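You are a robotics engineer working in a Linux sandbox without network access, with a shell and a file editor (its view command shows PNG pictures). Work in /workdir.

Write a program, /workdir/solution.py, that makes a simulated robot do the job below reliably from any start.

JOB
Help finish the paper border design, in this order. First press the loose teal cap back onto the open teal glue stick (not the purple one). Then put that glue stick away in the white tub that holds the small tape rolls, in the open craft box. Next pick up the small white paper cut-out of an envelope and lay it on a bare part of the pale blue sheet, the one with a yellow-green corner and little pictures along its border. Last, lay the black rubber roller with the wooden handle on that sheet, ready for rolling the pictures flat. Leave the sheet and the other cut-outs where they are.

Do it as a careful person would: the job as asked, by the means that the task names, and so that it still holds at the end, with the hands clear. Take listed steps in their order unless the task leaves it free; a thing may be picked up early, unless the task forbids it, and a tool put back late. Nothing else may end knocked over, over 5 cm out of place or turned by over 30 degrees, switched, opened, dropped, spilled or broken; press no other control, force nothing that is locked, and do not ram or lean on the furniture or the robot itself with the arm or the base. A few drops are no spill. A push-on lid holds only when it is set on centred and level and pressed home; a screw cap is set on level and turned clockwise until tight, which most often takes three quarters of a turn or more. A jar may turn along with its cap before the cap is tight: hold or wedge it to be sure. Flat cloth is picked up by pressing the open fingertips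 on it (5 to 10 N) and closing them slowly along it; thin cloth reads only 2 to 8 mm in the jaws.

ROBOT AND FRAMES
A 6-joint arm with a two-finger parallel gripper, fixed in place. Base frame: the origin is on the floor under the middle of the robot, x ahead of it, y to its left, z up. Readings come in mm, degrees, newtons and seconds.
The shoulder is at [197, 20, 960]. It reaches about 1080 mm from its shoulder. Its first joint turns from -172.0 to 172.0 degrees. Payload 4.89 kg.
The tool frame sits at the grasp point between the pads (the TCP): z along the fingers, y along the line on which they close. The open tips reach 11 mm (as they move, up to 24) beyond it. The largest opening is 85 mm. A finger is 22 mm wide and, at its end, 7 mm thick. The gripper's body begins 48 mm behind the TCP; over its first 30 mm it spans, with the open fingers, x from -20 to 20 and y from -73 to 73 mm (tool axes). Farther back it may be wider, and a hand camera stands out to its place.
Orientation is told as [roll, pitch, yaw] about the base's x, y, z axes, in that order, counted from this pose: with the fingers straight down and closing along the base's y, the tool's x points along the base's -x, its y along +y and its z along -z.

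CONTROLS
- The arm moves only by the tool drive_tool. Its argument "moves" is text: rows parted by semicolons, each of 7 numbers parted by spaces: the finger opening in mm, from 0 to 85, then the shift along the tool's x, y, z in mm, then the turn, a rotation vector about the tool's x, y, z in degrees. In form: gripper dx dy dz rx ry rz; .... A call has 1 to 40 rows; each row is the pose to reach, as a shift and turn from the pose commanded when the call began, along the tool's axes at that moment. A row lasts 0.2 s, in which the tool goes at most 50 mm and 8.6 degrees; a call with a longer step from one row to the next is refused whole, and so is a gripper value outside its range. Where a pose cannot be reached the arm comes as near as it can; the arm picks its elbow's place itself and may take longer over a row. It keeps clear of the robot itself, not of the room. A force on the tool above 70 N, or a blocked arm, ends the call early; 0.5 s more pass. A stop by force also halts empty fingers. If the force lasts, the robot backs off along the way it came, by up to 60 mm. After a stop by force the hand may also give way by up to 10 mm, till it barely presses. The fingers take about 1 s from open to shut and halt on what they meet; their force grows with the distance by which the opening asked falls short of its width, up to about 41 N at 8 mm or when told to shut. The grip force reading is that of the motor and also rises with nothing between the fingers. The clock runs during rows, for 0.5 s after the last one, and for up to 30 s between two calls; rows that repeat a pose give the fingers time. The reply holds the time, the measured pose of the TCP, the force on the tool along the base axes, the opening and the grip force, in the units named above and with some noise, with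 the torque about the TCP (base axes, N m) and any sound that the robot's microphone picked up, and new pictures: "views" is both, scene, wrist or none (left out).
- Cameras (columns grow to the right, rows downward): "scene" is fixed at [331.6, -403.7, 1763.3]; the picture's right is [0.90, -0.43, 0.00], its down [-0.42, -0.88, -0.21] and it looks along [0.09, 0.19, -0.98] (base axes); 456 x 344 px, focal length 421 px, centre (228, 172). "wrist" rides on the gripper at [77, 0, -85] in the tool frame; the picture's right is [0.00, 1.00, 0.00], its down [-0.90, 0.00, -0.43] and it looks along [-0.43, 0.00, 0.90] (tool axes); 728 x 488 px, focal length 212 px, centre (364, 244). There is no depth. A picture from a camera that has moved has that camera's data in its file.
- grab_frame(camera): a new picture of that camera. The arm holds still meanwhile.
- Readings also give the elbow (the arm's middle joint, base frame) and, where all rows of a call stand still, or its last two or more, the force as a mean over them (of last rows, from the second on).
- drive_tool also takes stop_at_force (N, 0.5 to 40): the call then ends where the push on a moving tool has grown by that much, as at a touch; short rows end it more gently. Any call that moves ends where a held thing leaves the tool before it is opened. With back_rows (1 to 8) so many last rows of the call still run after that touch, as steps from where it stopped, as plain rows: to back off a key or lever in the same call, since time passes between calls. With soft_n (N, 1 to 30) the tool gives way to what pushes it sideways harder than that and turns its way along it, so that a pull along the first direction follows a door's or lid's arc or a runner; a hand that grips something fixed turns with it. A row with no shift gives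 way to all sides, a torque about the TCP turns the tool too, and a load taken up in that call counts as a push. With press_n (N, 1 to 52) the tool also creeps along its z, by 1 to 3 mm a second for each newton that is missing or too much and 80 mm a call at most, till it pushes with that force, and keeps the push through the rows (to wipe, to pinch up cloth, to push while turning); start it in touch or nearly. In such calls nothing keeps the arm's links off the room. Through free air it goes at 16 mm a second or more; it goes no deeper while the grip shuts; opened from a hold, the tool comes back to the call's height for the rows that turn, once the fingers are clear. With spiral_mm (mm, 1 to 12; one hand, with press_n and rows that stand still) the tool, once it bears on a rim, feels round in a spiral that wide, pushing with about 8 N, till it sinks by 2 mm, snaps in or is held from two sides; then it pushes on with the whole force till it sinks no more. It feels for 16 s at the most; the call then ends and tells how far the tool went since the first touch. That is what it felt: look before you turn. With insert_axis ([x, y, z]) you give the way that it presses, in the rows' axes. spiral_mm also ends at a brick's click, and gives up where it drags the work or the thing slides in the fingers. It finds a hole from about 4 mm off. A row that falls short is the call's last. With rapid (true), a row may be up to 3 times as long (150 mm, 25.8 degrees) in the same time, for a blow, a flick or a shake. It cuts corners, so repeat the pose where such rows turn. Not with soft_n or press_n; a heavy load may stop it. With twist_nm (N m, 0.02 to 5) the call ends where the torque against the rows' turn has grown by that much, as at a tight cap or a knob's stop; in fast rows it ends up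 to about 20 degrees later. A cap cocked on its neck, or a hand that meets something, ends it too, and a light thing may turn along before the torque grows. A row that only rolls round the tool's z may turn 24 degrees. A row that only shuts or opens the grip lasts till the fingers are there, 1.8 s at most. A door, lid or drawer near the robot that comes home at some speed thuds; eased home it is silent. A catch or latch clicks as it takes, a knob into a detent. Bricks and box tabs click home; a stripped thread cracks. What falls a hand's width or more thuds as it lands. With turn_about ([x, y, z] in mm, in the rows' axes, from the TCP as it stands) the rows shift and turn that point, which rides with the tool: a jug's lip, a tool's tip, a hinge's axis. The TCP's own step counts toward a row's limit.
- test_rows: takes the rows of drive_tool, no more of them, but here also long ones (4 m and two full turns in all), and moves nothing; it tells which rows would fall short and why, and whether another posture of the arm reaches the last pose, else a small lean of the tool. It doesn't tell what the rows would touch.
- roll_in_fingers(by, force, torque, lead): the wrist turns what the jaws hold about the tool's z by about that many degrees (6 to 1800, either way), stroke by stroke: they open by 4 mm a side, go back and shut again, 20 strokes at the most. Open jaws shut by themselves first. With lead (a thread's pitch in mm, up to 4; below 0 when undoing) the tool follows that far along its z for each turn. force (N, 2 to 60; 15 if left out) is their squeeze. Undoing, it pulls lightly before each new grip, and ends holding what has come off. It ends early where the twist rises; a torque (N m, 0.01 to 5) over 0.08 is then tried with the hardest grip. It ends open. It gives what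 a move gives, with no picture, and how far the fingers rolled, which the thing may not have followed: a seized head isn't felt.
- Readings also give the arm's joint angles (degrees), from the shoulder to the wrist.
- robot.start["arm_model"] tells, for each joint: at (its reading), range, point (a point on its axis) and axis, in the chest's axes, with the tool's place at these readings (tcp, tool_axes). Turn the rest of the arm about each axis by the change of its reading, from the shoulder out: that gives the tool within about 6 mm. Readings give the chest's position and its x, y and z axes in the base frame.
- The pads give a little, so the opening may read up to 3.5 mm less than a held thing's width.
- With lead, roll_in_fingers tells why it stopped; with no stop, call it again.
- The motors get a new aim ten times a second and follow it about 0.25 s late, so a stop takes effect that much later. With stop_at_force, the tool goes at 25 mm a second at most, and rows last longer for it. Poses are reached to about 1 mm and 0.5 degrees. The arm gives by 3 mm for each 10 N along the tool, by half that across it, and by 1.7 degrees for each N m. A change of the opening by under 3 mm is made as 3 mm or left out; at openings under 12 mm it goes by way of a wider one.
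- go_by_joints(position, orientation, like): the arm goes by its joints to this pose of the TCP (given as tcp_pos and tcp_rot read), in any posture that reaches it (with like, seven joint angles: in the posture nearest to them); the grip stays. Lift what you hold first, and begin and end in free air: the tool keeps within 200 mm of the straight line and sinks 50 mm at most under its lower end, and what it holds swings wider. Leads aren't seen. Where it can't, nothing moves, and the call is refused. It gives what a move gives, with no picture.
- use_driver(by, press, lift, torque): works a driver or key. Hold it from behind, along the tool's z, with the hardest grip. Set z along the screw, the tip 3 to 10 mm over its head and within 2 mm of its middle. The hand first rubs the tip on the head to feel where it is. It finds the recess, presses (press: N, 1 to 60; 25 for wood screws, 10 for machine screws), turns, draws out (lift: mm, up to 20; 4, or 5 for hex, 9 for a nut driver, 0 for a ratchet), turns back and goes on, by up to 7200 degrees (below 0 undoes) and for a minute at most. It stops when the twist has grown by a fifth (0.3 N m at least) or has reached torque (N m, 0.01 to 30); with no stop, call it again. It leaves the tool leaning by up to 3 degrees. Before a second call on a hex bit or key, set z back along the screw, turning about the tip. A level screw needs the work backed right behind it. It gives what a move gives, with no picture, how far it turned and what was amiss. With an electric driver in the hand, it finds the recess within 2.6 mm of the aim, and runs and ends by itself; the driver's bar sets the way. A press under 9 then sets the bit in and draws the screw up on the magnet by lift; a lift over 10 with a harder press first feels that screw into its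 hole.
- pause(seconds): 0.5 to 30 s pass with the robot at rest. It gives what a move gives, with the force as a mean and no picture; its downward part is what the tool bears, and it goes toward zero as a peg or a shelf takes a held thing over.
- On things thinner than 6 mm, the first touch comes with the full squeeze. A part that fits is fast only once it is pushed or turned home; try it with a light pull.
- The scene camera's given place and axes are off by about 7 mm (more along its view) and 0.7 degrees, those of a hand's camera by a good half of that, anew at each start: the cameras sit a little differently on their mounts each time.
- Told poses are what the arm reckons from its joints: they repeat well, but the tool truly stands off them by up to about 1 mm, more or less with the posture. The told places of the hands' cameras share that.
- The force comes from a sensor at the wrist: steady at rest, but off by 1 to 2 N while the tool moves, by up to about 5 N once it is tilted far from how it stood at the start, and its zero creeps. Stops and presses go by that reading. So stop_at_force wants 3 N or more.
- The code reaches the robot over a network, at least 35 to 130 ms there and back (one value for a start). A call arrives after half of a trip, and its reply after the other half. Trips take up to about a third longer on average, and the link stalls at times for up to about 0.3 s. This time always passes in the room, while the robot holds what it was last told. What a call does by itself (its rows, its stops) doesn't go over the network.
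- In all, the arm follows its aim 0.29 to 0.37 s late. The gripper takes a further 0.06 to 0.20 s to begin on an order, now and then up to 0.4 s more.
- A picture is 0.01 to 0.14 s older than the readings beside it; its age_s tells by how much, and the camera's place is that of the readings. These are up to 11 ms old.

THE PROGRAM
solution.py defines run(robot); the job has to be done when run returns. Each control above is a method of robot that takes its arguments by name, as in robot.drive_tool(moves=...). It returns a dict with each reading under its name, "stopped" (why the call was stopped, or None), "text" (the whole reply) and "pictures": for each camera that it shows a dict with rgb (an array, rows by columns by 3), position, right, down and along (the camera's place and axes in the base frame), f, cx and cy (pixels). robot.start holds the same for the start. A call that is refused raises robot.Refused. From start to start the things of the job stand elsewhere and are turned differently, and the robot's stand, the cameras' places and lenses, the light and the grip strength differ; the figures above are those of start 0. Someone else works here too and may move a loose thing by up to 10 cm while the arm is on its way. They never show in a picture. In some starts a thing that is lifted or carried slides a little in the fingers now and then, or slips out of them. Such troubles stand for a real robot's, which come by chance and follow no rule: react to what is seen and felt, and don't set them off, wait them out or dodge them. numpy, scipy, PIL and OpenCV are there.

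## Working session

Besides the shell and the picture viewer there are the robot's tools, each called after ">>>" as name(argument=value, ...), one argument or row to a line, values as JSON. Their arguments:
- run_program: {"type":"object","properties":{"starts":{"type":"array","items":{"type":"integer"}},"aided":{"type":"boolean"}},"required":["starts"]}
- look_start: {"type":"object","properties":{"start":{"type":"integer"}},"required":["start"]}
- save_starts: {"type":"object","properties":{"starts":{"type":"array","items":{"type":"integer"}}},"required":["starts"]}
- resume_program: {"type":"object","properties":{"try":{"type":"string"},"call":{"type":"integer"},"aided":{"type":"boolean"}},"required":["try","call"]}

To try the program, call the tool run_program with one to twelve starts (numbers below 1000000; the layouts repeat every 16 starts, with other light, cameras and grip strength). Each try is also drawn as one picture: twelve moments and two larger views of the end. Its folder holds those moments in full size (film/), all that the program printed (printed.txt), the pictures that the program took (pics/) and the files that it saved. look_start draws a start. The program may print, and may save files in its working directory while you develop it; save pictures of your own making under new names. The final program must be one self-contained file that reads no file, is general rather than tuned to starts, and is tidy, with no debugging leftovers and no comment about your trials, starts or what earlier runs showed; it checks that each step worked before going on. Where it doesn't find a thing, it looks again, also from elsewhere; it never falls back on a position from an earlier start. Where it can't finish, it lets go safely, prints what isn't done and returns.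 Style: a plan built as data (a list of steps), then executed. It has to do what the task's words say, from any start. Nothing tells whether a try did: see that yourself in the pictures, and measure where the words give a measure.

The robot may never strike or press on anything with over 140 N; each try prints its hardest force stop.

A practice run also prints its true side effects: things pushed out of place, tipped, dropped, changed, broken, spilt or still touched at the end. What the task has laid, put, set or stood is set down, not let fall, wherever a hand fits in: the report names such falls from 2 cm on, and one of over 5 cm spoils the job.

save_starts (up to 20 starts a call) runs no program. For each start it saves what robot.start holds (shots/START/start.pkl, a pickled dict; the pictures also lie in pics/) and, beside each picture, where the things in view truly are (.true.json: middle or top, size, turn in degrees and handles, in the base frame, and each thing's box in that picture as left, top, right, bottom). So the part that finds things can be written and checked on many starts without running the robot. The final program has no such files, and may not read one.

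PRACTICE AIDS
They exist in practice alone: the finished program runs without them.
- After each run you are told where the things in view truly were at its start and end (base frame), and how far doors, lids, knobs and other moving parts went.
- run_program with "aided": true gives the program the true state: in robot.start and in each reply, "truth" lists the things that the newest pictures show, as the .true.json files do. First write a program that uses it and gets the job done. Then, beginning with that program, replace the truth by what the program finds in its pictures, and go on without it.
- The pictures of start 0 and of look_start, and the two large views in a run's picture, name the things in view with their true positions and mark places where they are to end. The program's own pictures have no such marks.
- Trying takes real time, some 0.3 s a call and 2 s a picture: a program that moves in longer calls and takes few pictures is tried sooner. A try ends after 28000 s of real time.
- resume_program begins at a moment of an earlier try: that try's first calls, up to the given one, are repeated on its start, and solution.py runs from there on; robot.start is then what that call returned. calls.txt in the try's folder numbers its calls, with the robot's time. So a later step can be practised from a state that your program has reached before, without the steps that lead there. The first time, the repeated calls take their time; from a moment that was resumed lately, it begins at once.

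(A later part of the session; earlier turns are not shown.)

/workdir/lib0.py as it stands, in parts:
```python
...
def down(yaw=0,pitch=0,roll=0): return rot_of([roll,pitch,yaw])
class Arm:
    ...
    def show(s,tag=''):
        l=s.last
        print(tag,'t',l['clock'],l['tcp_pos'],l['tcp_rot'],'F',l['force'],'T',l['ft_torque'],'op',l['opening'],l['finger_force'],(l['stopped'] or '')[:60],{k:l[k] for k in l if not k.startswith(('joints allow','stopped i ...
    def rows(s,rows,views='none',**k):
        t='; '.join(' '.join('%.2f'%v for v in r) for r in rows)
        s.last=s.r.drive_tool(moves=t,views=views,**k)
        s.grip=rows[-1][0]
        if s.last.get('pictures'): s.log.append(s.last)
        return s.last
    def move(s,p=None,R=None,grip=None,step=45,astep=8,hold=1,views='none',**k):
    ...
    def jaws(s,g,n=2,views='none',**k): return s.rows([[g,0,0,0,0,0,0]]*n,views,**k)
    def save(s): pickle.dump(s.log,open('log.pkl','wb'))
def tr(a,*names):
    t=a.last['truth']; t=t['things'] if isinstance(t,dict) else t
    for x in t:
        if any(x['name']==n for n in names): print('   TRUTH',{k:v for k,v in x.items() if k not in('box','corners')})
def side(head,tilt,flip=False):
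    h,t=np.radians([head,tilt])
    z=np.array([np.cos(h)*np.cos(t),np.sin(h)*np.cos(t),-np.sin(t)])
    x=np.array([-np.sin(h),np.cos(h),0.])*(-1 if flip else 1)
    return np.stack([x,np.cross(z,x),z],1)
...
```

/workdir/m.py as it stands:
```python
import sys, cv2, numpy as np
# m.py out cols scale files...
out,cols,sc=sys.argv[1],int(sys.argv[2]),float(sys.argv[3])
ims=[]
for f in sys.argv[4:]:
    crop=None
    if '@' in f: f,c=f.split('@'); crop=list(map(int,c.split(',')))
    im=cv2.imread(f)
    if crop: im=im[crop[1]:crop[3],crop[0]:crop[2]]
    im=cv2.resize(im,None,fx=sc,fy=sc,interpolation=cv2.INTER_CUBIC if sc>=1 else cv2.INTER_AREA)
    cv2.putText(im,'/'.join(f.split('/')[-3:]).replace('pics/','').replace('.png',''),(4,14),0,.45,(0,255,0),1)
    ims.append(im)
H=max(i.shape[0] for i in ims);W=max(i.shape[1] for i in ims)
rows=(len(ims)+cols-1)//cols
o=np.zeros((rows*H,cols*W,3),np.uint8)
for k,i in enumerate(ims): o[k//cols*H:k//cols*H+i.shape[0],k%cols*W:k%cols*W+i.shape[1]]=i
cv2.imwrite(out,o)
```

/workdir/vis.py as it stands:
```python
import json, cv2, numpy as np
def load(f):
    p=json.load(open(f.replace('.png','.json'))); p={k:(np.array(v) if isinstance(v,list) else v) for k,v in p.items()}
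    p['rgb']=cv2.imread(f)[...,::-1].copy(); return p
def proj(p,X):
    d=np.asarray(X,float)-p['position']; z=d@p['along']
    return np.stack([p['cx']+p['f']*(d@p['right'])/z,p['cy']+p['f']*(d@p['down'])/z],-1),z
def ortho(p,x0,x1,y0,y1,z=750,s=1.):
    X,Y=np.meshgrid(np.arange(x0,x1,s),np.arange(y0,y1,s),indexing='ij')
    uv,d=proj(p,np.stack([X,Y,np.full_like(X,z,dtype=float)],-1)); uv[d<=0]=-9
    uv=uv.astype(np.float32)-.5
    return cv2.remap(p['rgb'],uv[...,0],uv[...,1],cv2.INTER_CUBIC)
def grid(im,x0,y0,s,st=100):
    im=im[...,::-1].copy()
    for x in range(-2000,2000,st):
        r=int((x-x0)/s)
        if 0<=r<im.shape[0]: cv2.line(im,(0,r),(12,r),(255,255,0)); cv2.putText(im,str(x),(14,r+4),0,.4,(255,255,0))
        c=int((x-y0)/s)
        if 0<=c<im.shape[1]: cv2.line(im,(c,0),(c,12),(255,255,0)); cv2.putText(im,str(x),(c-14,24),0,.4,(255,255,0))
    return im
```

>>> resume_program(
  try="006_start0",
  call=34,
  aided=true,
)

```text
start 0: the program ran to its end; ended at 97 s after 22 calls; force stops 0; side effects: none; picture: runs/007_start0/film.png
truly, at the start (base frame, mm): glue stick middle [485.0, -355.0, 796.0], turned -90.0 degrees; tape tub middle [483.0, -97.0, 777.0], turned -86.0 degrees; envelope cut-out middle [715.0, -304.0, 750.0], its own corners [[702.0, -277.0, 750.0], [695.0, -328.0, 751.0], [728.0, -333.0, 751.0], [735.0, -281.0, 750.0]], 100% lying open; border sheet middle [563.0, 106.0, 750.0], its own corners [[446.0, 238.0, 750.0], [464.0, -41.0, 750.0], [680.0, -26.0, 750.0], [662.0, 252.0, 750.0]], 100% lying open; rubber roller middle [485.0, -561.0, 762.0], turned -152.0 degrees; glue stick cap middle [462.0, -405.0, 832.0], turned -90.0 degrees; glue stick middle [462.0, -405.0, 796.0], turned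 -90.0 degrees; roller drum middle [426.0, -592.0, 766.0], turned to 2.9 degrees (shut 0.0, open 360.0); glue stick paste middle [485.0, -355.0, 797.0], slid to -0.0 (shut 0.0, open 48.0); glue stick wheel middle [485.0, -355.0, 756.0], turned to -0.0 degrees (shut 0.0, open 2880.0)
truly, at the end (base frame, mm): glue stick middle [502.0, -140.0, 804.0], turned 150.0 degrees; tape tub middle [483.0, -97.0, 777.0], turned -86.0 degrees; envelope cut-out middle [574.0, 129.0, 751.0], its own corners [[601.0, 114.0, 751.0], [576.0, 160.0, 752.0], [546.0, 144.0, 753.0], [571.0, 98.0, 751.0]], 100% lying open; border sheet middle [563.0, 106.0, 750.0], its own corners [[446.0, 238.0, 750.0], [464.0, -41.0, 750.0], [680.0, -26.0, 750.0], [662.0, 252.0, 750.0]], 100% lying open; rubber roller middle [485.0, -561.0, 762.0], turned -152.0 degrees; paint marker cap middle [714.0, 35.0, 864.0], turned -56.0 degrees; whiteboard marker cap middle [730.0, 41.0, 871.0], turned -152.0 degrees; permanent marker cap middle [730.0, 24.0, 877.0], turned -90.0 degrees; felt pen cap middle [758.0, 51.0, 886.0], turned 139.0 degrees; highlighter cap middle [714.0, 15.0, 848.0], turned 59.0 degrees; desk cut-out middle [555.0, 240.0, 751.0], its own corners [[519.0, 243.0, 750.0], [526.0, 234.0, 751.0], [580.0, 237.0, 751.0], [589.0, 247.0, 750.0]], 100% lying open; backpack cut-out middle [628.0, 237.0, 751.0], its own corners [[597.0, 248.0, 750.0], [616.0, 221.0, 751.0], [651.0, 225.0, 751.0], [656.0, 252.0, 751.0]], 100% lying open; felt pen cap middle [769.0, 34.0, 894.0], turned 89.0 degrees; paint marker middle [714.0, 35.0, 815.0], turned -56.0 degrees; whiteboard marker middle [730.0, 41.0, 818.0], turned -152.0 degrees; jacket cut-out middle [465.0, 126.0, 751.0], its own corners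 [[455.0, 143.0, 751.0], [459.0, 109.0, 750.0], [477.0, 120.0, 750.0], [480.0, 139.0, 752.0]], 100% lying open
truly, parts that move: roller drum turns from 0 (shut) to 360 (open) degrees: 2.9 at the start, 2.9 to 2.9 on the way, 2.9 at the end; glue stick paste slides from 0 (shut) to 48 (open) mm: -0 at the start, -0 to -0 on the way, -0 at the end; glue stick wheel turns from 0 (shut) to 2880 (open) degrees: -0 at the start, -0 to 9.2 on the way, 9.2 at the end; box lid turns from 0 (shut) to 188 (open) degrees: 188 at the start, 188 to 188 on the way, 188 at the end; binder clip jaw turns from 0 (shut) to 35 (open) degrees: -0 at the start, -0 to -0 on the way, -0 at the end; binder clip jaw turns from 0 (shut) to 35 (open) degrees: -0 at the start, -0 to -0 on the way, -0 at the end; binder clip jaw turns from 0 (shut) to 35 (open) degrees: -0 at the start, -0 to -0 on the way, -0 at the end; glue stick wheel turns from 0 (shut) to 2880 (open) degrees: -0 at the start, -0 to -0 on the way, -0 at the end
 -1.0, 1.0] T [0.07, 0.14, 0.09] op 1.2 41.4  {}
[-47.9, 2.4, 0.0, 143.6, 176.1, 45.5, 39.7]
 t 87.4 [583.2, 151.4, 964.9] [52.2, 0.0, -154.7] F [1.5, -1.1, -0.1] T [0.0, 0.17, -0.05] op 1.2 40.7  {'out of reach, approached as far as the arm can': 'row 11 (row 11: joint 6 at its end (1 is at the shoulder); short by 16.0 mm and 5.0 degrees)'}
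[22.2, 18.6, 0.0, 112.4, 135.0, 142.1, 174.9]
 t 88.3 [584.4, 151.7, 944.5] [51.8, -0.3, -155.1] F [1.6, -0.9, -0.5] T [-0.06, 0.16, -0.06] op 1.2 40.3  {'out of reach, approached as far as the arm can': 'row 1 (row 1: joint 6 at its end (1 is at the shoulder); short by 20.0 mm and 1.0 degrees)'}
[22.0, 20.6, 0.0, 112.8, 136.7, 141.7, 175.4]
   TRUTH {'name': 'envelope cut-out', 'centre': [595.0, 121.0, 921.0], 'top_z': 939.0, 'own_corners': [[613.0, 103.0, 905.0], [609.0, 147.0, 933.0], [576.0, 140.0, 939.0], [581.0, 96.0, 911.0]], 'lies_open': 0.93}
 t 92.7 [586.2, 153.2, 892.8] [51.5, 0.1, -155.1] F [0.9, -1.0, 0.2] T [0.02, 0.12, 0.01] op 1.2 40.6  {'out of reach, approached as far as the arm can': 'row 7 (row 7: joint 6 at its end (1 is at the shoulder); short by 5.0 mm and 1.0 degrees)'}
   TRUTH {'name': 'envelope cut-out', 'centre': [597.0, 123.0, 869.0], 'top_z': 887.0, 'own_corners': [[615.0, 104.0, 853.0], [611.0, 148.0, 882.0], [578.0, 141.0, 887.0], [583.0, 97.0, 859.0]], 'lies_open': 0.93}
 t 94.4 [586.2, 153.2, 892.8] [51.5, 0.1, -155.1] F [1.2, -0.8, 0.2] T [0.03, 0.13, -0.06] op 12.4 0.1  {'mean force': [1.06, -0.9, 0.16]}
   TRUTH {'name': 'envelope cut-out', 'centre': [574.0, 129.0, 751.0], 'top_z': 753.0, 'own_corners': [[601.0, 114.0, 751.0], [576.0, 160.0, 752.0], [546.0, 144.0, 753.0], [571.0, 98.0, 751.0]], 'lies_open': 1.0}
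 t 95.5 [584.5, 157.2, 892.9] [51.5, 0.1, -154.6] F [1.7, -0.9, -0.4] T [-0.02, 0.16, -0.13] op 12.4 0.1  {'out of reach, approached as far as the arm can': 'row 2 (row 2: joint 6 at its end (1 is at the shoulder); short by 7.0 mm and 1.0 degrees)'}
   TRUTH {'name': 'envelope cut-out', 'centre': [574.0, 129.0, 751.0], 'top_z': 753.0, 'own_corners': [[601.0, 114.0, 751.0], [576.0, 160.0, 752.0], [546.0, 144.0, 753.0], [571.0, 98.0, 751.0]], 'lies_open': 1.0}
 t 96.8 [583.6, 157.7, 952.6] [51.5, 0.1, -154.6] F [1.4, -0.7, -0.4] T [-0.03, 0.13, -0.09] op 12.4 0.0  {}
   TRUTH {'name': 'envelope cut-out', 'centre': [574.0, 129.0, 751.0], 'top_z': 753.0, 'own_corners': [[601.0, 114.0, 751.0], [576.0, 160.0, 752.0], [546.0, 144.0, 753.0], [571.0, 98.0, 751.0]], 'lies_open': 1.0}
```

```bash
cd /workdir; R=$(ls -d runs/*|tail -1); echo $R; cut -c1-230 $R/printed.txt | head -30;  P=$R/pics; python3 m.py v/a.png 3 1.5 $(ls $P/*_wrist.png | tail -n 9 | sed 's/$/@204,130,524,380/')
```

```text
runs/007_start0
 t 71.1 [332.9, -351.2, 865.2] [79.9, -0.2, -75.0] F [-0.3, -1.8, 1.4] T [0.02, 0.3, 0.23] op 24.0 0.1  {}
[-102.9, 24.1, 0.0, 128.0, 83.0, 29.6, -71.8]
 t 72.6 [333.1, -351.0, 765.3] [80.1, 0.1, -74.9] F [-0.4, -1.2, 1.5] T [-0.01, 0.32, 0.14] op 24.0 0.0  {}
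[-102.9, 40.4, 0.0, 127.4, 98.1, 29.6, -72.1]
 t 76.2 [371.5, -342.1, 758.1] [79.8, -0.3, -74.8] F [-0.5, -1.5, 0.5] T [0.04, 0.18, 0.18] op 24.0 0.0  {}
   TRUTH {'name': 'envelope cut-out', 'centre': [410.0, -335.0, 750.0], 'top_z': 751.0, 'own_corners': [[435.0, -318.0, 750.0], [383.0, -318.0, 751.0], [383.0, -352.0, 751.0], [435.0, -352.0, 750.0]], 'lies_open': 1.0}
grip t 78.3 [371.4, -342.0, 758.1] [79.8, -0.3, -74.8] F [-0.5, -1.5, 0.7] T [0.03, 0.21, 0.19] op 1.2 40.7  {'mean force': [-0.57, -1.55, 0.54]}
   TRUTH {'name': 'envelope cut-out', 'centre': [410.0, -335.0, 752.0], 'top_z': 756.0, 'own_corners': [[435.0, -318.0, 750.0], [383.0, -318.0, 755.0], [384.0, -352.0, 756.0], [436.0, -351.0, 750.0]], 'lies_open': 1.0}
lift t 80.0 [371.2, -341.9, 787.6] [80.0, 0.0, -74.9] F [-0.3, -1.6, 0.9] T [0.02, 0.24, 0.18] op 1.2 40.1  {}
   TRUTH {'name': 'envelope cut-out', 'centre': [410.0, -334.0, 781.0], 'top_z': 786.0, 'own_corners': [[435.0, -318.0, 777.0], [383.0, -318.0, 784.0], [383.0, -352.0, 786.0], [436.0, -351.0, 778.0]], 'lies_open': 1.0}
 t 81.7 [400.3, -334.1, 930.4] [51.9, -0.2, -74.9] F [0.2, -0.8, 0.9] T [0.05, 0.14, 0.05] op 1.2 41.0  {}
[-86.7, 2.7, 0.0, 132.9, 121.1, 39.6, -18.7]
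-90 would fall short: row 8, 9, 10, 11 (row 8: joint 6 at its end (1 is at the shoulder); short by 10.0 mm and 4.0 degrees; another posture of the arm reaches the last pose)
-70 would fall short: row 8, 9, 10 (row 8: joint 6 at its end (1 is at the shoulder); short by 16.0 mm and 5.0 degrees; another posture of the arm reaches the last pose)
-50 every row is in reach
-30 every row is in reach
30 every row is in reach
60 every row is in reach
90 every row is in reach
 t 84.5 [560.0, -100.4, 960.0] [51.9, 0.2, -75.0] F [-0.2, -1.0, 1.0] T [0.07, 0.14, 0.09] op 1.2 41.4  {}
[-47.9, 2.4, 0.0, 143.6, 176.1, 45.5, 39.7]
 t 87.4 [583.2, 151.4, 964.9] [52.2, 0.0, -154.7] F [1.5, -1.1, -0.1] T [0.0, 0.17, -0.05] op 1.2 40.7  {'out of reach, approached as far as the arm can': 'row 11 (row 11: joint 6 at its end (1 is at the shoulder); short by 16.0 m
[22.2, 18.6, 0.0, 112.4, 135.0, 142.1, 174.9]
 t 88.3 [584.4, 151.7, 944.5] [51.8, -0.3, -155.1] F [1.6, -0.9, -0.5] T [-0.06, 0.16, -0.06] op 1.2 40.3  {'out of reach, approached as far as the arm can': 'row 1 (row 1: joint 6 at its end (1 is at the shoulder); short by 20.0 
[22.0, 20.6, 0.0, 112.8, 136.7, 141.7, 175.4]
   TRUTH {'name': 'envelope cut-out', 'centre': [595.0, 121.0, 921.0], 'top_z': 939.0, 'own_corners': [[613.0, 103.0, 905.0], [609.0, 147.0, 933.0], [576.0, 140.0, 939.0], [581.0, 96.0, 911.0]], 'lies_open': 0.93}
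 t 92.7 [586.2, 153.2, 892.8] [51.5, 0.1, -155.1] F [0.9, -1.0, 0.2] T [0.02, 0.12, 0.01] op 1.2 40.6  {'out of reach, approached as far as the arm can': 'row 7 (row 7: joint 6 at its end (1 is at the shoulder); short by 5.0 mm an
   TRUTH {'name': 'envelope cut-out', 'centre': [597.0, 123.0, 869.0], 'top_z': 887.0, 'own_corners': [[615.0, 104.0, 853.0], [611.0, 148.0, 882.0], [578.0, 141.0, 887.0], [583.0, 97.0, 859.0]], 'lies_open': 0.93}
 t 94.4 [586.2, 153.2, 892.8] [51.5, 0.1, -155.1] F [1.2, -0.8, 0.2] T [0.03, 0.13, -0.06] op 12.4 0.1  {'mean force': [1.06, -0.9, 0.16]}
   TRUTH {'name': 'envelope cut-out', 'centre': [574.0, 129.0, 751.0], 'top_z': 753.0, 'own_corners': [[601.0, 114.0, 751.0], [576.0, 160.0, 752.0], [546.0, 144.0, 753.0], [571.0, 98.0, 751.0]], 'lies_open': 1.0}
```

View /workdir/v/a.png

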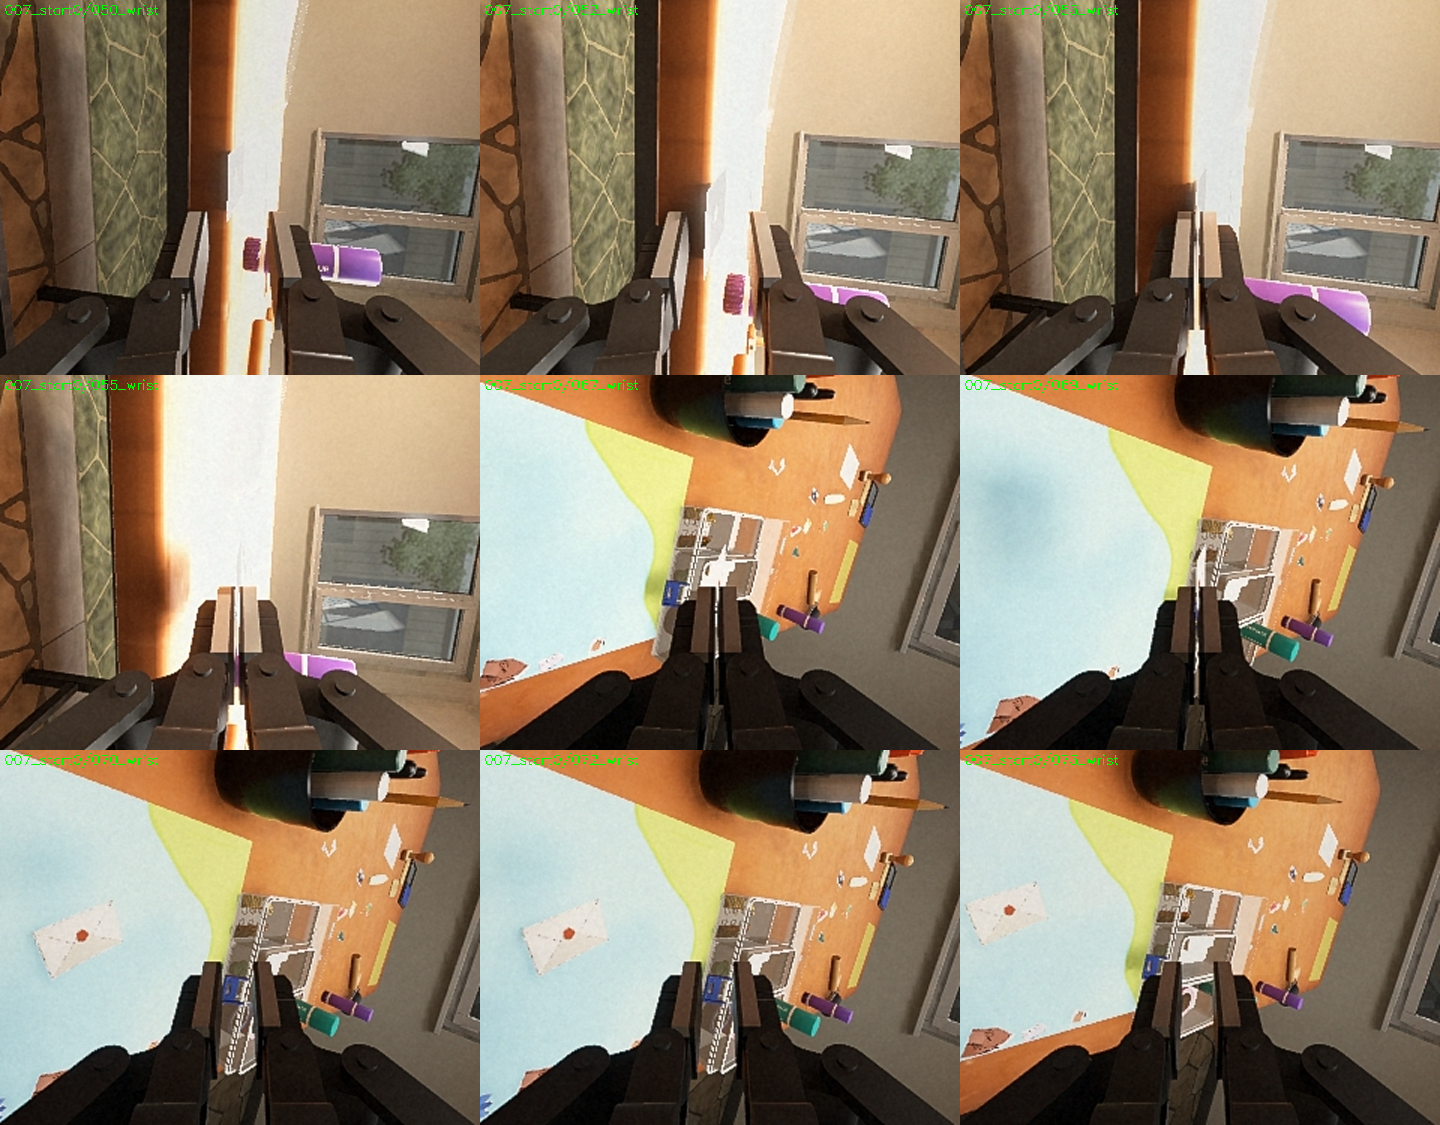

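```bash
cd /workdir; tail -9 runs/007_start0/calls.txt; cat > exp7.py <<'E'
E_='envelope cut-out'
def run(robot):
    a=Arm(robot); a.grip=0
    T=np.array([590,150,750.])
    R=side(-45,38); z=R[:,2]
    a.move(T-24*z+[0,0,200],R);a.show();print(a.last['joint angles'])
    a.move(T-24*z+[0,0,40],R,views='both');a.show();print(a.last['joint angles']);tr(a,E_)
    a.move(T-24*z+[0,0,12],R,step=4,stop_at_force=3,views='wrist');a.show();tr(a,E_)
    a.jaws(12,3,views='wrist');a.show();tr(a,E_)
    h=z*[1,1,0];h/=np.linalg.norm(h)
    a.move(a.p-12*h,step=4,views='wrist');a.show();tr(a,E_)
    a.move(a.p-25*h,step=6,views='wrist');a.show();tr(a,E_)
    a.move(a.p+[0,0,-20],step=3,stop_at_force=3);a.show('floor')
    a.move(a.p+[0,0,60],views='wrist');a.show();tr(a,E_)
    a.save()
E
cat lib0.py exp7.py > solution.py
```

```text
48 82.2 s test_rows
49 84.5 s drive_tool
50 87.4 s drive_tool
51 88.3 s drive_tool
52 90.6 s drive_tool
53 92.7 s drive_tool
54 94.4 s drive_tool
55 95.5 s drive_tool
56 96.8 s drive_tool
```

>>> resume_program(
  try="007_start0",
  call=50,
  aided=true,
)

```text
start 0: the program ran to its end; ended at 101 s after 8 calls; force stops 0; side effects: none; picture: runs/008_start0/film.png
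truly, at the start (base frame, mm): glue stick middle [485.0, -355.0, 796.0], turned -90.0 degrees; tape tub middle [483.0, -97.0, 777.0], turned -86.0 degrees; envelope cut-out middle [715.0, -304.0, 750.0], its own corners [[702.0, -277.0, 750.0], [695.0, -328.0, 751.0], [728.0, -333.0, 751.0], [735.0, -281.0, 750.0]], 100% lying open; border sheet middle [563.0, 106.0, 750.0], its own corners [[446.0, 238.0, 750.0], [464.0, -41.0, 750.0], [680.0, -26.0, 750.0], [662.0, 252.0, 750.0]], 100% lying open; rubber roller middle [485.0, -561.0, 762.0], turned -152.0 degrees; glue stick cap middle [462.0, -405.0, 832.0], turned -90.0 degrees; glue stick middle [462.0, -405.0, 796.0], turned -90.0 degrees; roller drum middle [426.0, -592.0, 766.0], turned to 2.9 degrees (shut 0.0, open 360.0); glue stick paste middle [485.0, -355.0, 797.0], slid to -0.0 (shut 0.0, open 48.0); glue stick wheel middle [485.0, -355.0, 756.0], turned to -0.0 degrees (shut 0.0, open 2880.0)
truly, at the end (base frame, mm): glue stick middle [502.0, -140.0, 804.0], turned 150.0 degrees; tape tub middle [483.0, -97.0, 777.0], turned -86.0 degrees; envelope cut-out middle [599.0, 136.0, 751.0], its own corners [[627.0, 123.0, 751.0], [598.0, 167.0, 752.0], [570.0, 149.0, 753.0], [598.0, 105.0, 751.0]], 100% lying open; border sheet middle [564.0, 105.0, 750.0], its own corners [[447.0, 238.0, 750.0], [465.0, -41.0, 750.0], [681.0, -27.0, 750.0], [662.0, 252.0, 750.0]], 100% lying open; rubber roller middle [485.0, -561.0, 762.0], turned -152.0 degrees; desk cut-out middle [556.0, 240.0, 751.0], its own corners [[520.0, 242.0, 750.0], [527.0, 234.0, 751.0], [581.0, 237.0, 751.0], [590.0, 247.0, 750.0]], 100% lying open; laptop cut-out middle [474.0, 228.0, 751.0], its own corners [[450.0, 238.0, 750.0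], [450.0, 213.0, 751.0], [506.0, 227.0, 750.0], [502.0, 241.0, 750.0]], 100% lying open; tulip vase cut-out middle [461.0, 176.0, 751.0], its own corners [[453.0, 197.0, 751.0], [455.0, 157.0, 750.0], [472.0, 159.0, 752.0], [467.0, 198.0, 750.0]], 100% lying open; backpack cut-out middle [629.0, 237.0, 751.0], its own corners [[598.0, 247.0, 750.0], [617.0, 221.0, 751.0], [652.0, 225.0, 751.0], [657.0, 251.0, 751.0]], 100% lying open; jacket cut-out middle [466.0, 125.0, 751.0], its own corners [[456.0, 143.0, 751.0], [460.0, 108.0, 750.0], [477.0, 120.0, 750.0], [481.0, 138.0, 752.0]], 100% lying open; book cut-out middle [465.0, 86.0, 751.0], its own corners [[457.0, 93.0, 751.0], [464.0, 75.0, 750.0], [473.0, 83.0, 750.0], [468.0, 99.0, 751.0]], 100% lying open; coffee cup cut-out middle [473.0, 43.0, 751.0], its own corners [[462.0, 50.0, 751.0], [466.0, 36.0, 751.0], [480.0, 35.0, 751.0], [481.0, 49.0, 751.0]], 100% lying open; box latch middle [533.0, -13.0, 779.0], turned to 128.0 degrees (shut 0.0, open 128.0); paint marker middle [714.0, 35.0, 815.0], turned -56.0 degrees; paint marker cap middle [714.0, 35.0, 864.0], turned -56.0 degrees; whiteboard marker middle [730.0, 41.0, 818.0], turned -152.0 degrees
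truly, parts that move: roller drum turns from 0 (shut) to 360 (open) degrees: 2.9 at the start, 2.9 to 2.9 on the way, 2.9 at the end; glue stick paste slides from 0 (shut) to 48 (open) mm: -0 at the start, -0 to -0 on the way, -0 at the end; glue stick wheel turns from 0 (shut) to 2880 (open) degrees: -0 at the start, -0 to -0 on the way, -0 at the end; box lid turns from 0 (shut) to 188 (open) degrees: 188 at the start, 188 to 188 on the way, 188 at the end; box latch turns from 0 (shut) to 128 (open) degrees: 128 at the start, 128 to 128 on the way, 128 at the end; binder clip jaw turns from 0 (shut) to 35 (open) degrees: -0 at the start, -0 to -0 on the way, -0 at the end
 t 88.9 [577.0, 163.4, 964.4] [51.8, 0.2, -135.5] F [1.9, -1.3, 0.4] T [0.08, 0.22, -0.05] op 1.2 40.6  {}
[21.9, 16.6, 0.0, 122.6, 165.4, 136.4, 146.2]
 t 90.6 [576.0, 163.2, 804.3] [51.9, -0.2, -134.7] F [1.1, -0.9, 0.3] T [0.04, 0.15, -0.01] op 1.2 40.8  {}
[21.9, 39.8, 0.0, 125.0, 191.5, 136.3, 144.8]
   TRUTH {'name': 'envelope cut-out', 'centre': [597.0, 138.0, 781.0], 'top_z': 799.0, 'own_corners': [[620.0, 127.0, 765.0], [601.0, 167.0, 793.0], [573.0, 149.0, 799.0], [592.0, 110.0, 770.0]], 'lies_open': 0.93}
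 t 92.9 [576.8, 162.9, 777.7] [52.1, 0.3, -135.1] F [1.0, -0.5, 0.6] T [0.03, 0.15, -0.03] op 1.2 40.5  {}
   TRUTH {'name': 'envelope cut-out', 'centre': [599.0, 137.0, 757.0], 'top_z': 772.0, 'own_corners': [[625.0, 123.0, 750.0], [602.0, 167.0, 766.0], [573.0, 149.0, 772.0], [595.0, 107.0, 751.0]], 'lies_open': 1.0}
 t 94.6 [576.8, 162.9, 777.7] [52.1, 0.2, -135.1] F [0.9, -0.4, 0.6] T [0.04, 0.17, -0.04] op 12.4 0.0  {'mean force': [1.0, -0.61, 0.55]}
   TRUTH {'name': 'envelope cut-out', 'centre': [599.0, 136.0, 757.0], 'top_z': 767.0, 'own_corners': [[625.0, 123.0, 750.0], [601.0, 167.0, 765.0], [572.0, 150.0, 767.0], [596.0, 106.0, 751.0]], 'lies_open': 1.0}
 t 96.1 [568.4, 171.6, 777.3] [52.2, 0.2, -135.1] F [1.5, -2.0, 0.2] T [0.13, 0.17, 0.05] op 12.4 0.0  {}
   TRUTH {'name': 'envelope cut-out', 'centre': [598.0, 136.0, 751.0], 'top_z': 752.0, 'own_corners': [[626.0, 124.0, 751.0], [598.0, 167.0, 752.0], [569.0, 149.0, 752.0], [598.0, 105.0, 751.0]], 'lies_open': 1.0}
 t 98.0 [551.2, 189.1, 777.1] [52.1, 0.2, -135.1] F [1.0, -1.3, 0.6] T [0.1, 0.18, 0.02] op 12.4 0.1  {}
   TRUTH {'name': 'envelope cut-out', 'centre': [598.0, 136.0, 751.0], 'top_z': 752.0, 'own_corners': [[626.0, 124.0, 751.0], [598.0, 167.0, 752.0], [569.0, 149.0, 752.0], [598.0, 105.0, 751.0]], 'lies_open': 1.0}
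floor t 99.2 [550.8, 189.3, 775.0] [52.2, 0.2, -135.1] F [1.6, -1.1, 1.6] T [0.02, 0.17, -0.02] op 12.0 0.0 stopped in row 3: the force on the tool changed by as much a {}
 t 100.5 [551.2, 189.7, 835.0] [52.1, 0.3, -135.1] F [1.3, -0.2, 0.2] T [-0.01, 0.17, -0.1] op 12.4 0.0  {}
   TRUTH {'name': 'envelope cut-out', 'centre': [599.0, 136.0, 751.0], 'top_z': 753.0, 'own_corners': [[627.0, 123.0, 751.0], [598.0, 167.0, 752.0], [570.0, 149.0, 753.0], [598.0, 105.0, 751.0]], 'lies_open': 1.0}
```

```bash
cd /workdir; R=$(ls -d runs/*|tail -1); echo $R; cut -c1-210 $R/printed.txt | head -30;  P=$R/pics; python3 m.py v/a.png 3 1.5 $(ls $P/*_wrist.png | tail -n 6 | sed 's/$/@204,130,524,380/')
```

```text
runs/008_start0
 t 88.9 [577.0, 163.4, 964.4] [51.8, 0.2, -135.5] F [1.9, -1.3, 0.4] T [0.08, 0.22, -0.05] op 1.2 40.6  {}
[21.9, 16.6, 0.0, 122.6, 165.4, 136.4, 146.2]
 t 90.6 [576.0, 163.2, 804.3] [51.9, -0.2, -134.7] F [1.1, -0.9, 0.3] T [0.04, 0.15, -0.01] op 1.2 40.8  {}
[21.9, 39.8, 0.0, 125.0, 191.5, 136.3, 144.8]
   TRUTH {'name': 'envelope cut-out', 'centre': [597.0, 138.0, 781.0], 'top_z': 799.0, 'own_corners': [[620.0, 127.0, 765.0], [601.0, 167.0, 793.0], [573.0, 149.0, 799.0], [592.0, 110.0, 770.0]], 'lies_open': 0
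 t 92.9 [576.8, 162.9, 777.7] [52.1, 0.3, -135.1] F [1.0, -0.5, 0.6] T [0.03, 0.15, -0.03] op 1.2 40.5  {}
   TRUTH {'name': 'envelope cut-out', 'centre': [599.0, 137.0, 757.0], 'top_z': 772.0, 'own_corners': [[625.0, 123.0, 750.0], [602.0, 167.0, 766.0], [573.0, 149.0, 772.0], [595.0, 107.0, 751.0]], 'lies_open': 1
 t 94.6 [576.8, 162.9, 777.7] [52.1, 0.2, -135.1] F [0.9, -0.4, 0.6] T [0.04, 0.17, -0.04] op 12.4 0.0  {'mean force': [1.0, -0.61, 0.55]}
   TRUTH {'name': 'envelope cut-out', 'centre': [599.0, 136.0, 757.0], 'top_z': 767.0, 'own_corners': [[625.0, 123.0, 750.0], [601.0, 167.0, 765.0], [572.0, 150.0, 767.0], [596.0, 106.0, 751.0]], 'lies_open': 1
 t 96.1 [568.4, 171.6, 777.3] [52.2, 0.2, -135.1] F [1.5, -2.0, 0.2] T [0.13, 0.17, 0.05] op 12.4 0.0  {}
   TRUTH {'name': 'envelope cut-out', 'centre': [598.0, 136.0, 751.0], 'top_z': 752.0, 'own_corners': [[626.0, 124.0, 751.0], [598.0, 167.0, 752.0], [569.0, 149.0, 752.0], [598.0, 105.0, 751.0]], 'lies_open': 1
 t 98.0 [551.2, 189.1, 777.1] [52.1, 0.2, -135.1] F [1.0, -1.3, 0.6] T [0.1, 0.18, 0.02] op 12.4 0.1  {}
   TRUTH {'name': 'envelope cut-out', 'centre': [598.0, 136.0, 751.0], 'top_z': 752.0, 'own_corners': [[626.0, 124.0, 751.0], [598.0, 167.0, 752.0], [569.0, 149.0, 752.0], [598.0, 105.0, 751.0]], 'lies_open': 1
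floor t 99.2 [550.8, 189.3, 775.0] [52.2, 0.2, -135.1] F [1.6, -1.1, 1.6] T [0.02, 0.17, -0.02] op 12.0 0.0 stopped in row 3: the force on the tool changed by as much a {}
 t 100.5 [551.2, 189.7, 835.0] [52.1, 0.3, -135.1] F [1.3, -0.2, 0.2] T [-0.01, 0.17, -0.1] op 12.4 0.0  {}
   TRUTH {'name': 'envelope cut-out', 'centre': [599.0, 136.0, 751.0], 'top_z': 753.0, 'own_corners': [[627.0, 123.0, 751.0], [598.0, 167.0, 752.0], [570.0, 149.0, 753.0], [598.0, 105.0, 751.0]], 'lies_open': 1
```

View /workdir/v/a.png

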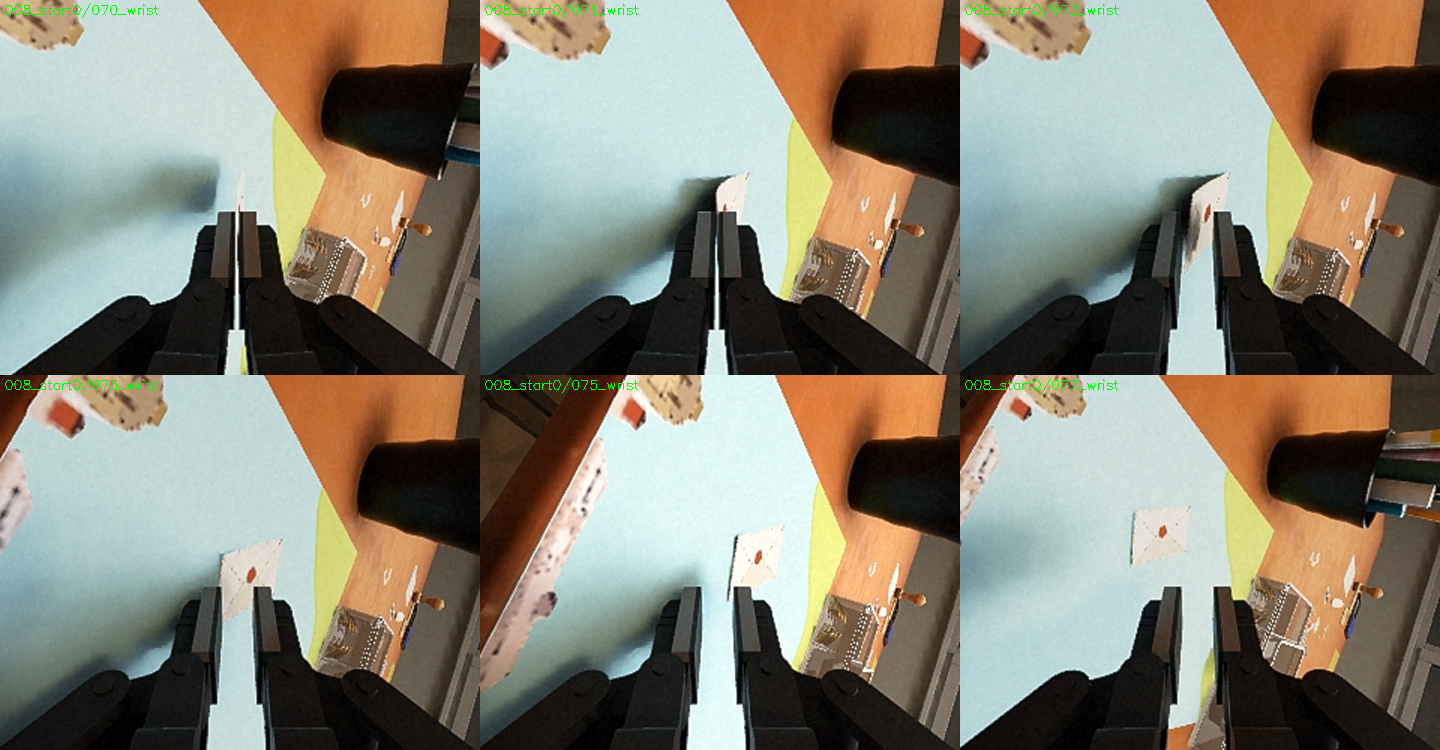

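```bash
cd /workdir; cat > exp8.py <<'E'
def t2(a):
    t=a.last['truth']; t=t['things'] if isinstance(t,dict) else t
    print('    ',[(x['name'][5:],x['centre'],x['tilt'],x['foot_top_z']) for x in t if x['name'] in('glue stick','glue stick cap') and x['centre'][1]>-385])
def run(robot):
    a=Arm(robot); a.grip=0
    Y=65
    a.jaws(0,views='wrist');a.show();t2(a)
    for off in ([2.5,0],[1.5,0],[0,0]):
        p=np.array([485+off[0],-355+off[1],0])
        a.move(p+[0,0,864],down(Y));a.move(p+[0,0,864],down(Y))
        a.move(p+[0,0,845],down(Y),step=2,stop_at_force=4);a.show('touch %s'%off)
        for f in (8,15) if off[0] else (8,15,22,28,34):
            a.rows([[0,0,0,0,0,0,0]]*4,press_n=f,views='wrist');a.show('press %d'%f);t2(a)
        if off[0]: a.move(a.p+[0,0,15],step=5,views='wrist');a.show();t2(a)
    a.save()
E
cat lib0.py exp8.py > solution.py
```

```text
(no output)
```

>>> resume_program(
  try="005_start0",
  call=8,
  aided=true,
)

```text
start 0: the program ran to its end; ended at 46 s after 21 calls; force stops 0; side effects: glue teal/cap is still touched; picture: runs/009_start0/film.png
truly, at the start (base frame, mm): glue stick middle [485.0, -355.0, 796.0], turned -90.0 degrees; tape tub middle [483.0, -97.0, 777.0], turned -86.0 degrees; envelope cut-out middle [715.0, -304.0, 750.0], its own corners [[702.0, -277.0, 750.0], [695.0, -328.0, 751.0], [728.0, -333.0, 751.0], [735.0, -281.0, 750.0]], 100% lying open; border sheet middle [563.0, 106.0, 750.0], its own corners [[446.0, 238.0, 750.0], [464.0, -41.0, 750.0], [680.0, -26.0, 750.0], [662.0, 252.0, 750.0]], 100% lying open; rubber roller middle [485.0, -561.0, 762.0], turned -152.0 degrees; glue stick cap middle [462.0, -405.0, 832.0], turned -90.0 degrees; glue stick middle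 [462.0, -405.0, 796.0], turned -90.0 degrees; roller drum middle [426.0, -592.0, 766.0], turned to 2.9 degrees (shut 0.0, open 360.0); glue stick paste middle [485.0, -355.0, 797.0], slid to -0.0 (shut 0.0, open 48.0); glue stick wheel middle [485.0, -355.0, 756.0], turned to -0.0 degrees (shut 0.0, open 2880.0)
truly, at the end (base frame, mm): glue stick middle [486.0, -356.0, 796.0], turned -90.0 degrees; tape tub middle [483.0, -97.0, 777.0], turned -86.0 degrees; envelope cut-out middle [715.0, -304.0, 750.0], its own corners [[702.0, -277.0, 750.0], [695.0, -328.0, 751.0], [728.0, -333.0, 751.0], [735.0, -281.0, 750.0]], 100% lying open; border sheet middle [563.0, 106.0, 750.0], its own corners [[446.0, 238.0, 750.0], [464.0, -41.0, 750.0], [680.0, -26.0, 750.0], [662.0, 252.0, 750.0]], 100% lying open; rubber roller middle [485.0, -561.0, 762.0], turned -152.0 degrees; glue stick cap middle [486.0, -356.0, 832.0], turned -99.0 degrees; glue stick cap middle [462.0, -405.0, 832.0], turned -90.0 degrees; glue stick middle [462.0, -405.0, 796.0], turned -90.0 degrees; cap cut-out middle [591.0, -406.0, 750.0], its own corners [[582.0, -389.0, 750.0], [584.0, -429.0, 751.0], [604.0, -402.0, 750.0], [598.0, -391.0, 750.0]], 100% lying open; box lid middle [548.0, -228.0, 769.0], turned to 188.0 degrees (shut 0.0, open 188.0); shoe cut-out middle [635.0, -371.0, 750.0], its own corners [[620.0, -358.0, 750.0], [637.0, -395.0, 751.0], [647.0, -361.0, 750.0], [639.0, -349.0, 750.0]], 100% lying open; clock cut-out middle [649.0, -427.0, 750.0], its own corners [[638.0, -410.0, 750.0], [631.0, -431.0, 751.0], [659.0, -442.0, 751.0], [665.0, -417.0, 750.0]], 100% lying open; camera cut-out middle [716.0, -415.0, 750.0], its own corners [[708.0, -393.0, 750.0], [699.0, -430.0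, 751.0], [721.0, -436.0, 751.0], [730.0, -399.0, 750.0]], 100% lying open; roller drum middle [426.0, -592.0, 766.0], turned to 2.9 degrees (shut 0.0, open 360.0); paper tape roll middle [475.0, -107.0, 765.0], turned -90.0 degrees; eraser middle [562.0, -115.0, 763.0], turned -82.0 degrees
truly, parts that move: roller drum turns from 0 (shut) to 360 (open) degrees: 2.9 at the start, 2.9 to 2.9 on the way, 2.9 at the end; glue stick paste slides from 0 (shut) to 48 (open) mm: -0 at the start, -0 to -0 on the way, 0 at the end; glue stick wheel turns from 0 (shut) to 2880 (open) degrees: -0 at the start, -0 to -0 on the way, 0 at the end; box lid turns from 0 (shut) to 188 (open) degrees: 188 at the start, 188 to 188 on the way, 188 at the end
[487.0, -354.0, 852.0], 0, [838.0, 867.0])]
touch [1.5, 0] t 28.7 [487.0, -355.3, 858.2] [-0.2, 0.4, 65.2] F [-0.4, 0.5, 0.5] T [-0.06, -0.04, 0.0] op 25.2 39.6 stopped in row 5: the force on the tool changed by as much a {}
press 8 t 30.1 [486.6, -355.7, 857.9] [-0.2, -0.1, 65.3] F [-0.5, 0.8, 9.3] T [0.02, 0.13, 0.0] op 25.2 39.8  {'mean force': [-0.46, 0.7, 7.52]}
     [('stick', [485.0, -355.0, 796.0], 0, [762.0, 830.0]), ('stick cap', [487.0, -355.0, 844.0], 0, [830.0, 858.0])]
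press 15 t 31.6 [487.0, -355.5, 857.8] [-0.1, 0.1, 65.2] F [-1.4, 0.5, 13.9] T [0.02, 0.18, 0.0] op 25.2 39.5  {'mean force': [-1.03, 0.64, 13.49]}
     [('stick', [485.0, -355.0, 796.0], 0, [762.0, 830.0]), ('stick cap', [487.0, -355.0, 844.0], 0, [830.0, 858.0])]
 t 33.4 [486.4, -355.0, 866.6] [-0.2, -0.1, 65.2] F [0.4, 0.0, -0.6] T [0.0, 0.07, -0.01] op 25.2 39.5  {}
     [('stick', [485.0, -355.0, 796.0], 0, [762.0, 830.0]), ('stick cap', [487.0, -355.0, 853.0], 0, [838.0, 867.0])]
touch [0, 0] t 38.4 [484.4, -355.3, 847.5] [-0.2, -0.1, 65.2] F [0.2, 0.2, 1.3] T [-0.04, 0.03, 0.0] op 25.2 39.2 stopped in row 11: the force on the tool changed by as much  {}
press 8 t 39.9 [484.6, -355.6, 847.3] [-0.3, -0.1, 65.2] F [0.0, 0.5, 7.1] T [0.01, 0.07, 0.0] op 25.2 39.4  {'mean force': [-0.1, 0.49, 6.29]}
     [('stick', [485.0, -355.0, 796.0], 0, [762.0, 830.0]), ('stick cap', [485.0, -355.0, 833.0], 0, [819.0, 848.0])]
press 15 t 41.4 [485.1, -356.3, 847.0] [-0.3, 0.0, 65.3] F [-0.7, 1.1, 14.4] T [0.08, 0.07, 0.0] op 25.2 40.3  {'mean force': [-0.54, 1.05, 13.42]}
     [('stick', [485.0, -356.0, 796.0], 0, [762.0, 830.0]), ('stick cap', [485.0, -356.0, 833.0], 0, [819.0, 847.0])]
press 22 t 42.9 [485.4, -356.4, 846.8] [-0.5, 0.1, 65.2] F [-0.8, 1.4, 21.1] T [0.05, 0.08, 0.0] op 25.2 40.0  {'mean force': [-0.75, 1.27, 20.02]}
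     [('stick', [485.0, -356.0, 796.0], 1, [762.0, 830.0]), ('stick cap', [486.0, -356.0, 833.0], 1, [818.0, 847.0])]
press 28 t 44.4 [484.9, -356.4, 845.6] [-0.4, -0.1, 65.3] F [-1.7, 3.7, 28.8] T [0.19, 0.14, 0.0] op 25.2 39.5  {'mean force': [-1.83, 3.0, 26.39], 'heard': 'snap'}
     [('stick', [485.0, -356.0, 796.0], 1, [762.0, 830.0]), ('stick cap', [485.0, -356.0, 832.0], 0, [818.0, 846.0])]
press 34 t 45.9 [485.2, -356.3, 845.6] [-0.4, 0.0, 65.3] F [-2.4, 3.5, 33.1] T [0.15, 0.18, 0.0] op 25.2 39.9  {'mean force': [-2.31, 3.39, 32.39]}
     [('stick', [486.0, -356.0, 796.0], 1, [762.0, 830.0]), ('stick cap', [486.0, -356.0, 832.0], 0, [818.0, 846.0])]
```

```bash
cd /workdir; cut -c1-200 runs/009_start0/printed.txt | head -9
```

```text
 t 16.4 [485.1, -355.2, 871.5] [0.2, -0.3, 64.7] F [0.9, 0.4, -0.3] T [-0.06, 0.12, -0.01] op 25.2 39.4  {'mean force': [0.78, 0.47, -0.2]}
     [('stick', [485.0, -355.0, 796.0], 0, [762.0, 830.0]), ('stick cap', [485.0, -355.0, 857.0], 0, [843.0, 872.0])]
touch [2.5, 0] t 20.4 [487.5, -355.2, 858.0] [-0.3, -0.1, 64.7] F [0.0, 0.2, 0.6] T [-0.02, 0.02, 0.01] op 25.2 39.5 stopped in row 6: the force on the tool changed by as much a {}
press 8 t 21.9 [487.6, -355.5, 857.7] [-0.1, -0.1, 65.3] F [-0.3, 0.9, 7.0] T [0.08, 0.11, 0.0] op 25.2 39.5  {'mean force': [-0.55, 0.96, 6.98]}
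     [('stick', [485.0, -355.0, 796.0], 0, [762.0, 830.0]), ('stick cap', [488.0, -355.0, 844.0], 0, [830.0, 858.0])]
press 15 t 23.4 [488.0, -355.5, 857.6] [-0.1, 0.0, 65.2] F [-1.1, 1.0, 16.3] T [0.07, 0.27, -0.02] op 25.2 40.1  {'mean force': [-1.02, 1.49, 13.67]}
     [('stick', [485.0, -355.0, 796.0], 0, [762.0, 830.0]), ('stick cap', [488.0, -355.0, 844.0], 0, [830.0, 858.0])]
 t 24.9 [487.2, -354.6, 866.3] [-0.2, -0.1, 65.2] F [-0.2, -0.3, -0.7] T [0.05, -0.02, -0.01] op 25.2 39.4  {}
     [('stick', [485.0, -355.0, 796.0], 0, [762.0, 830.0]), ('stick cap', [487.0, -354.0, 852.0], 0, [838.0, 867.0])]
```

```bash
cd /workdir; cat > exp9.py <<'E'
def t2(a):
    t=a.last['truth']; t=t['things'] if isinstance(t,dict) else t
    print('    ',[(x['name'][5:],x['centre'],x['tilt']) for x in t if x['name'] in('glue stick','glue stick cap') and x['centre'][1]>-385])
    return [np.array(x['centre'])*[1,1,0] for x in t if x['name']=='glue stick' and x['centre'][1]>-385][0]
def run(robot):
    a=Arm(robot); a.grip=0
    Y=65
    a.jaws(0,views='wrist');s=t2(a)
    for off in ([1.5,0],[-1,1.5],[0,-2.5]):
        p=s+[*off,0]
        a.move(p+[0,0,864],down(Y));a.move(p+[0,0,864],down(Y))
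        a.move(p+[0,0,849],down(Y),step=2,stop_at_force=4);a.show('touch %s'%off)
        a.rows([[0,0,0,0,0,0,0]]*3,press_n=8,spiral_mm=3,views='wrist');a.show('spiral');t2(a)
        a.move([*a.p[:2],868],step=5,views='wrist');a.show();s=t2(a)
    a.save()
E
cat lib0.py exp9.py > solution.py
```

```text
(no output)
```

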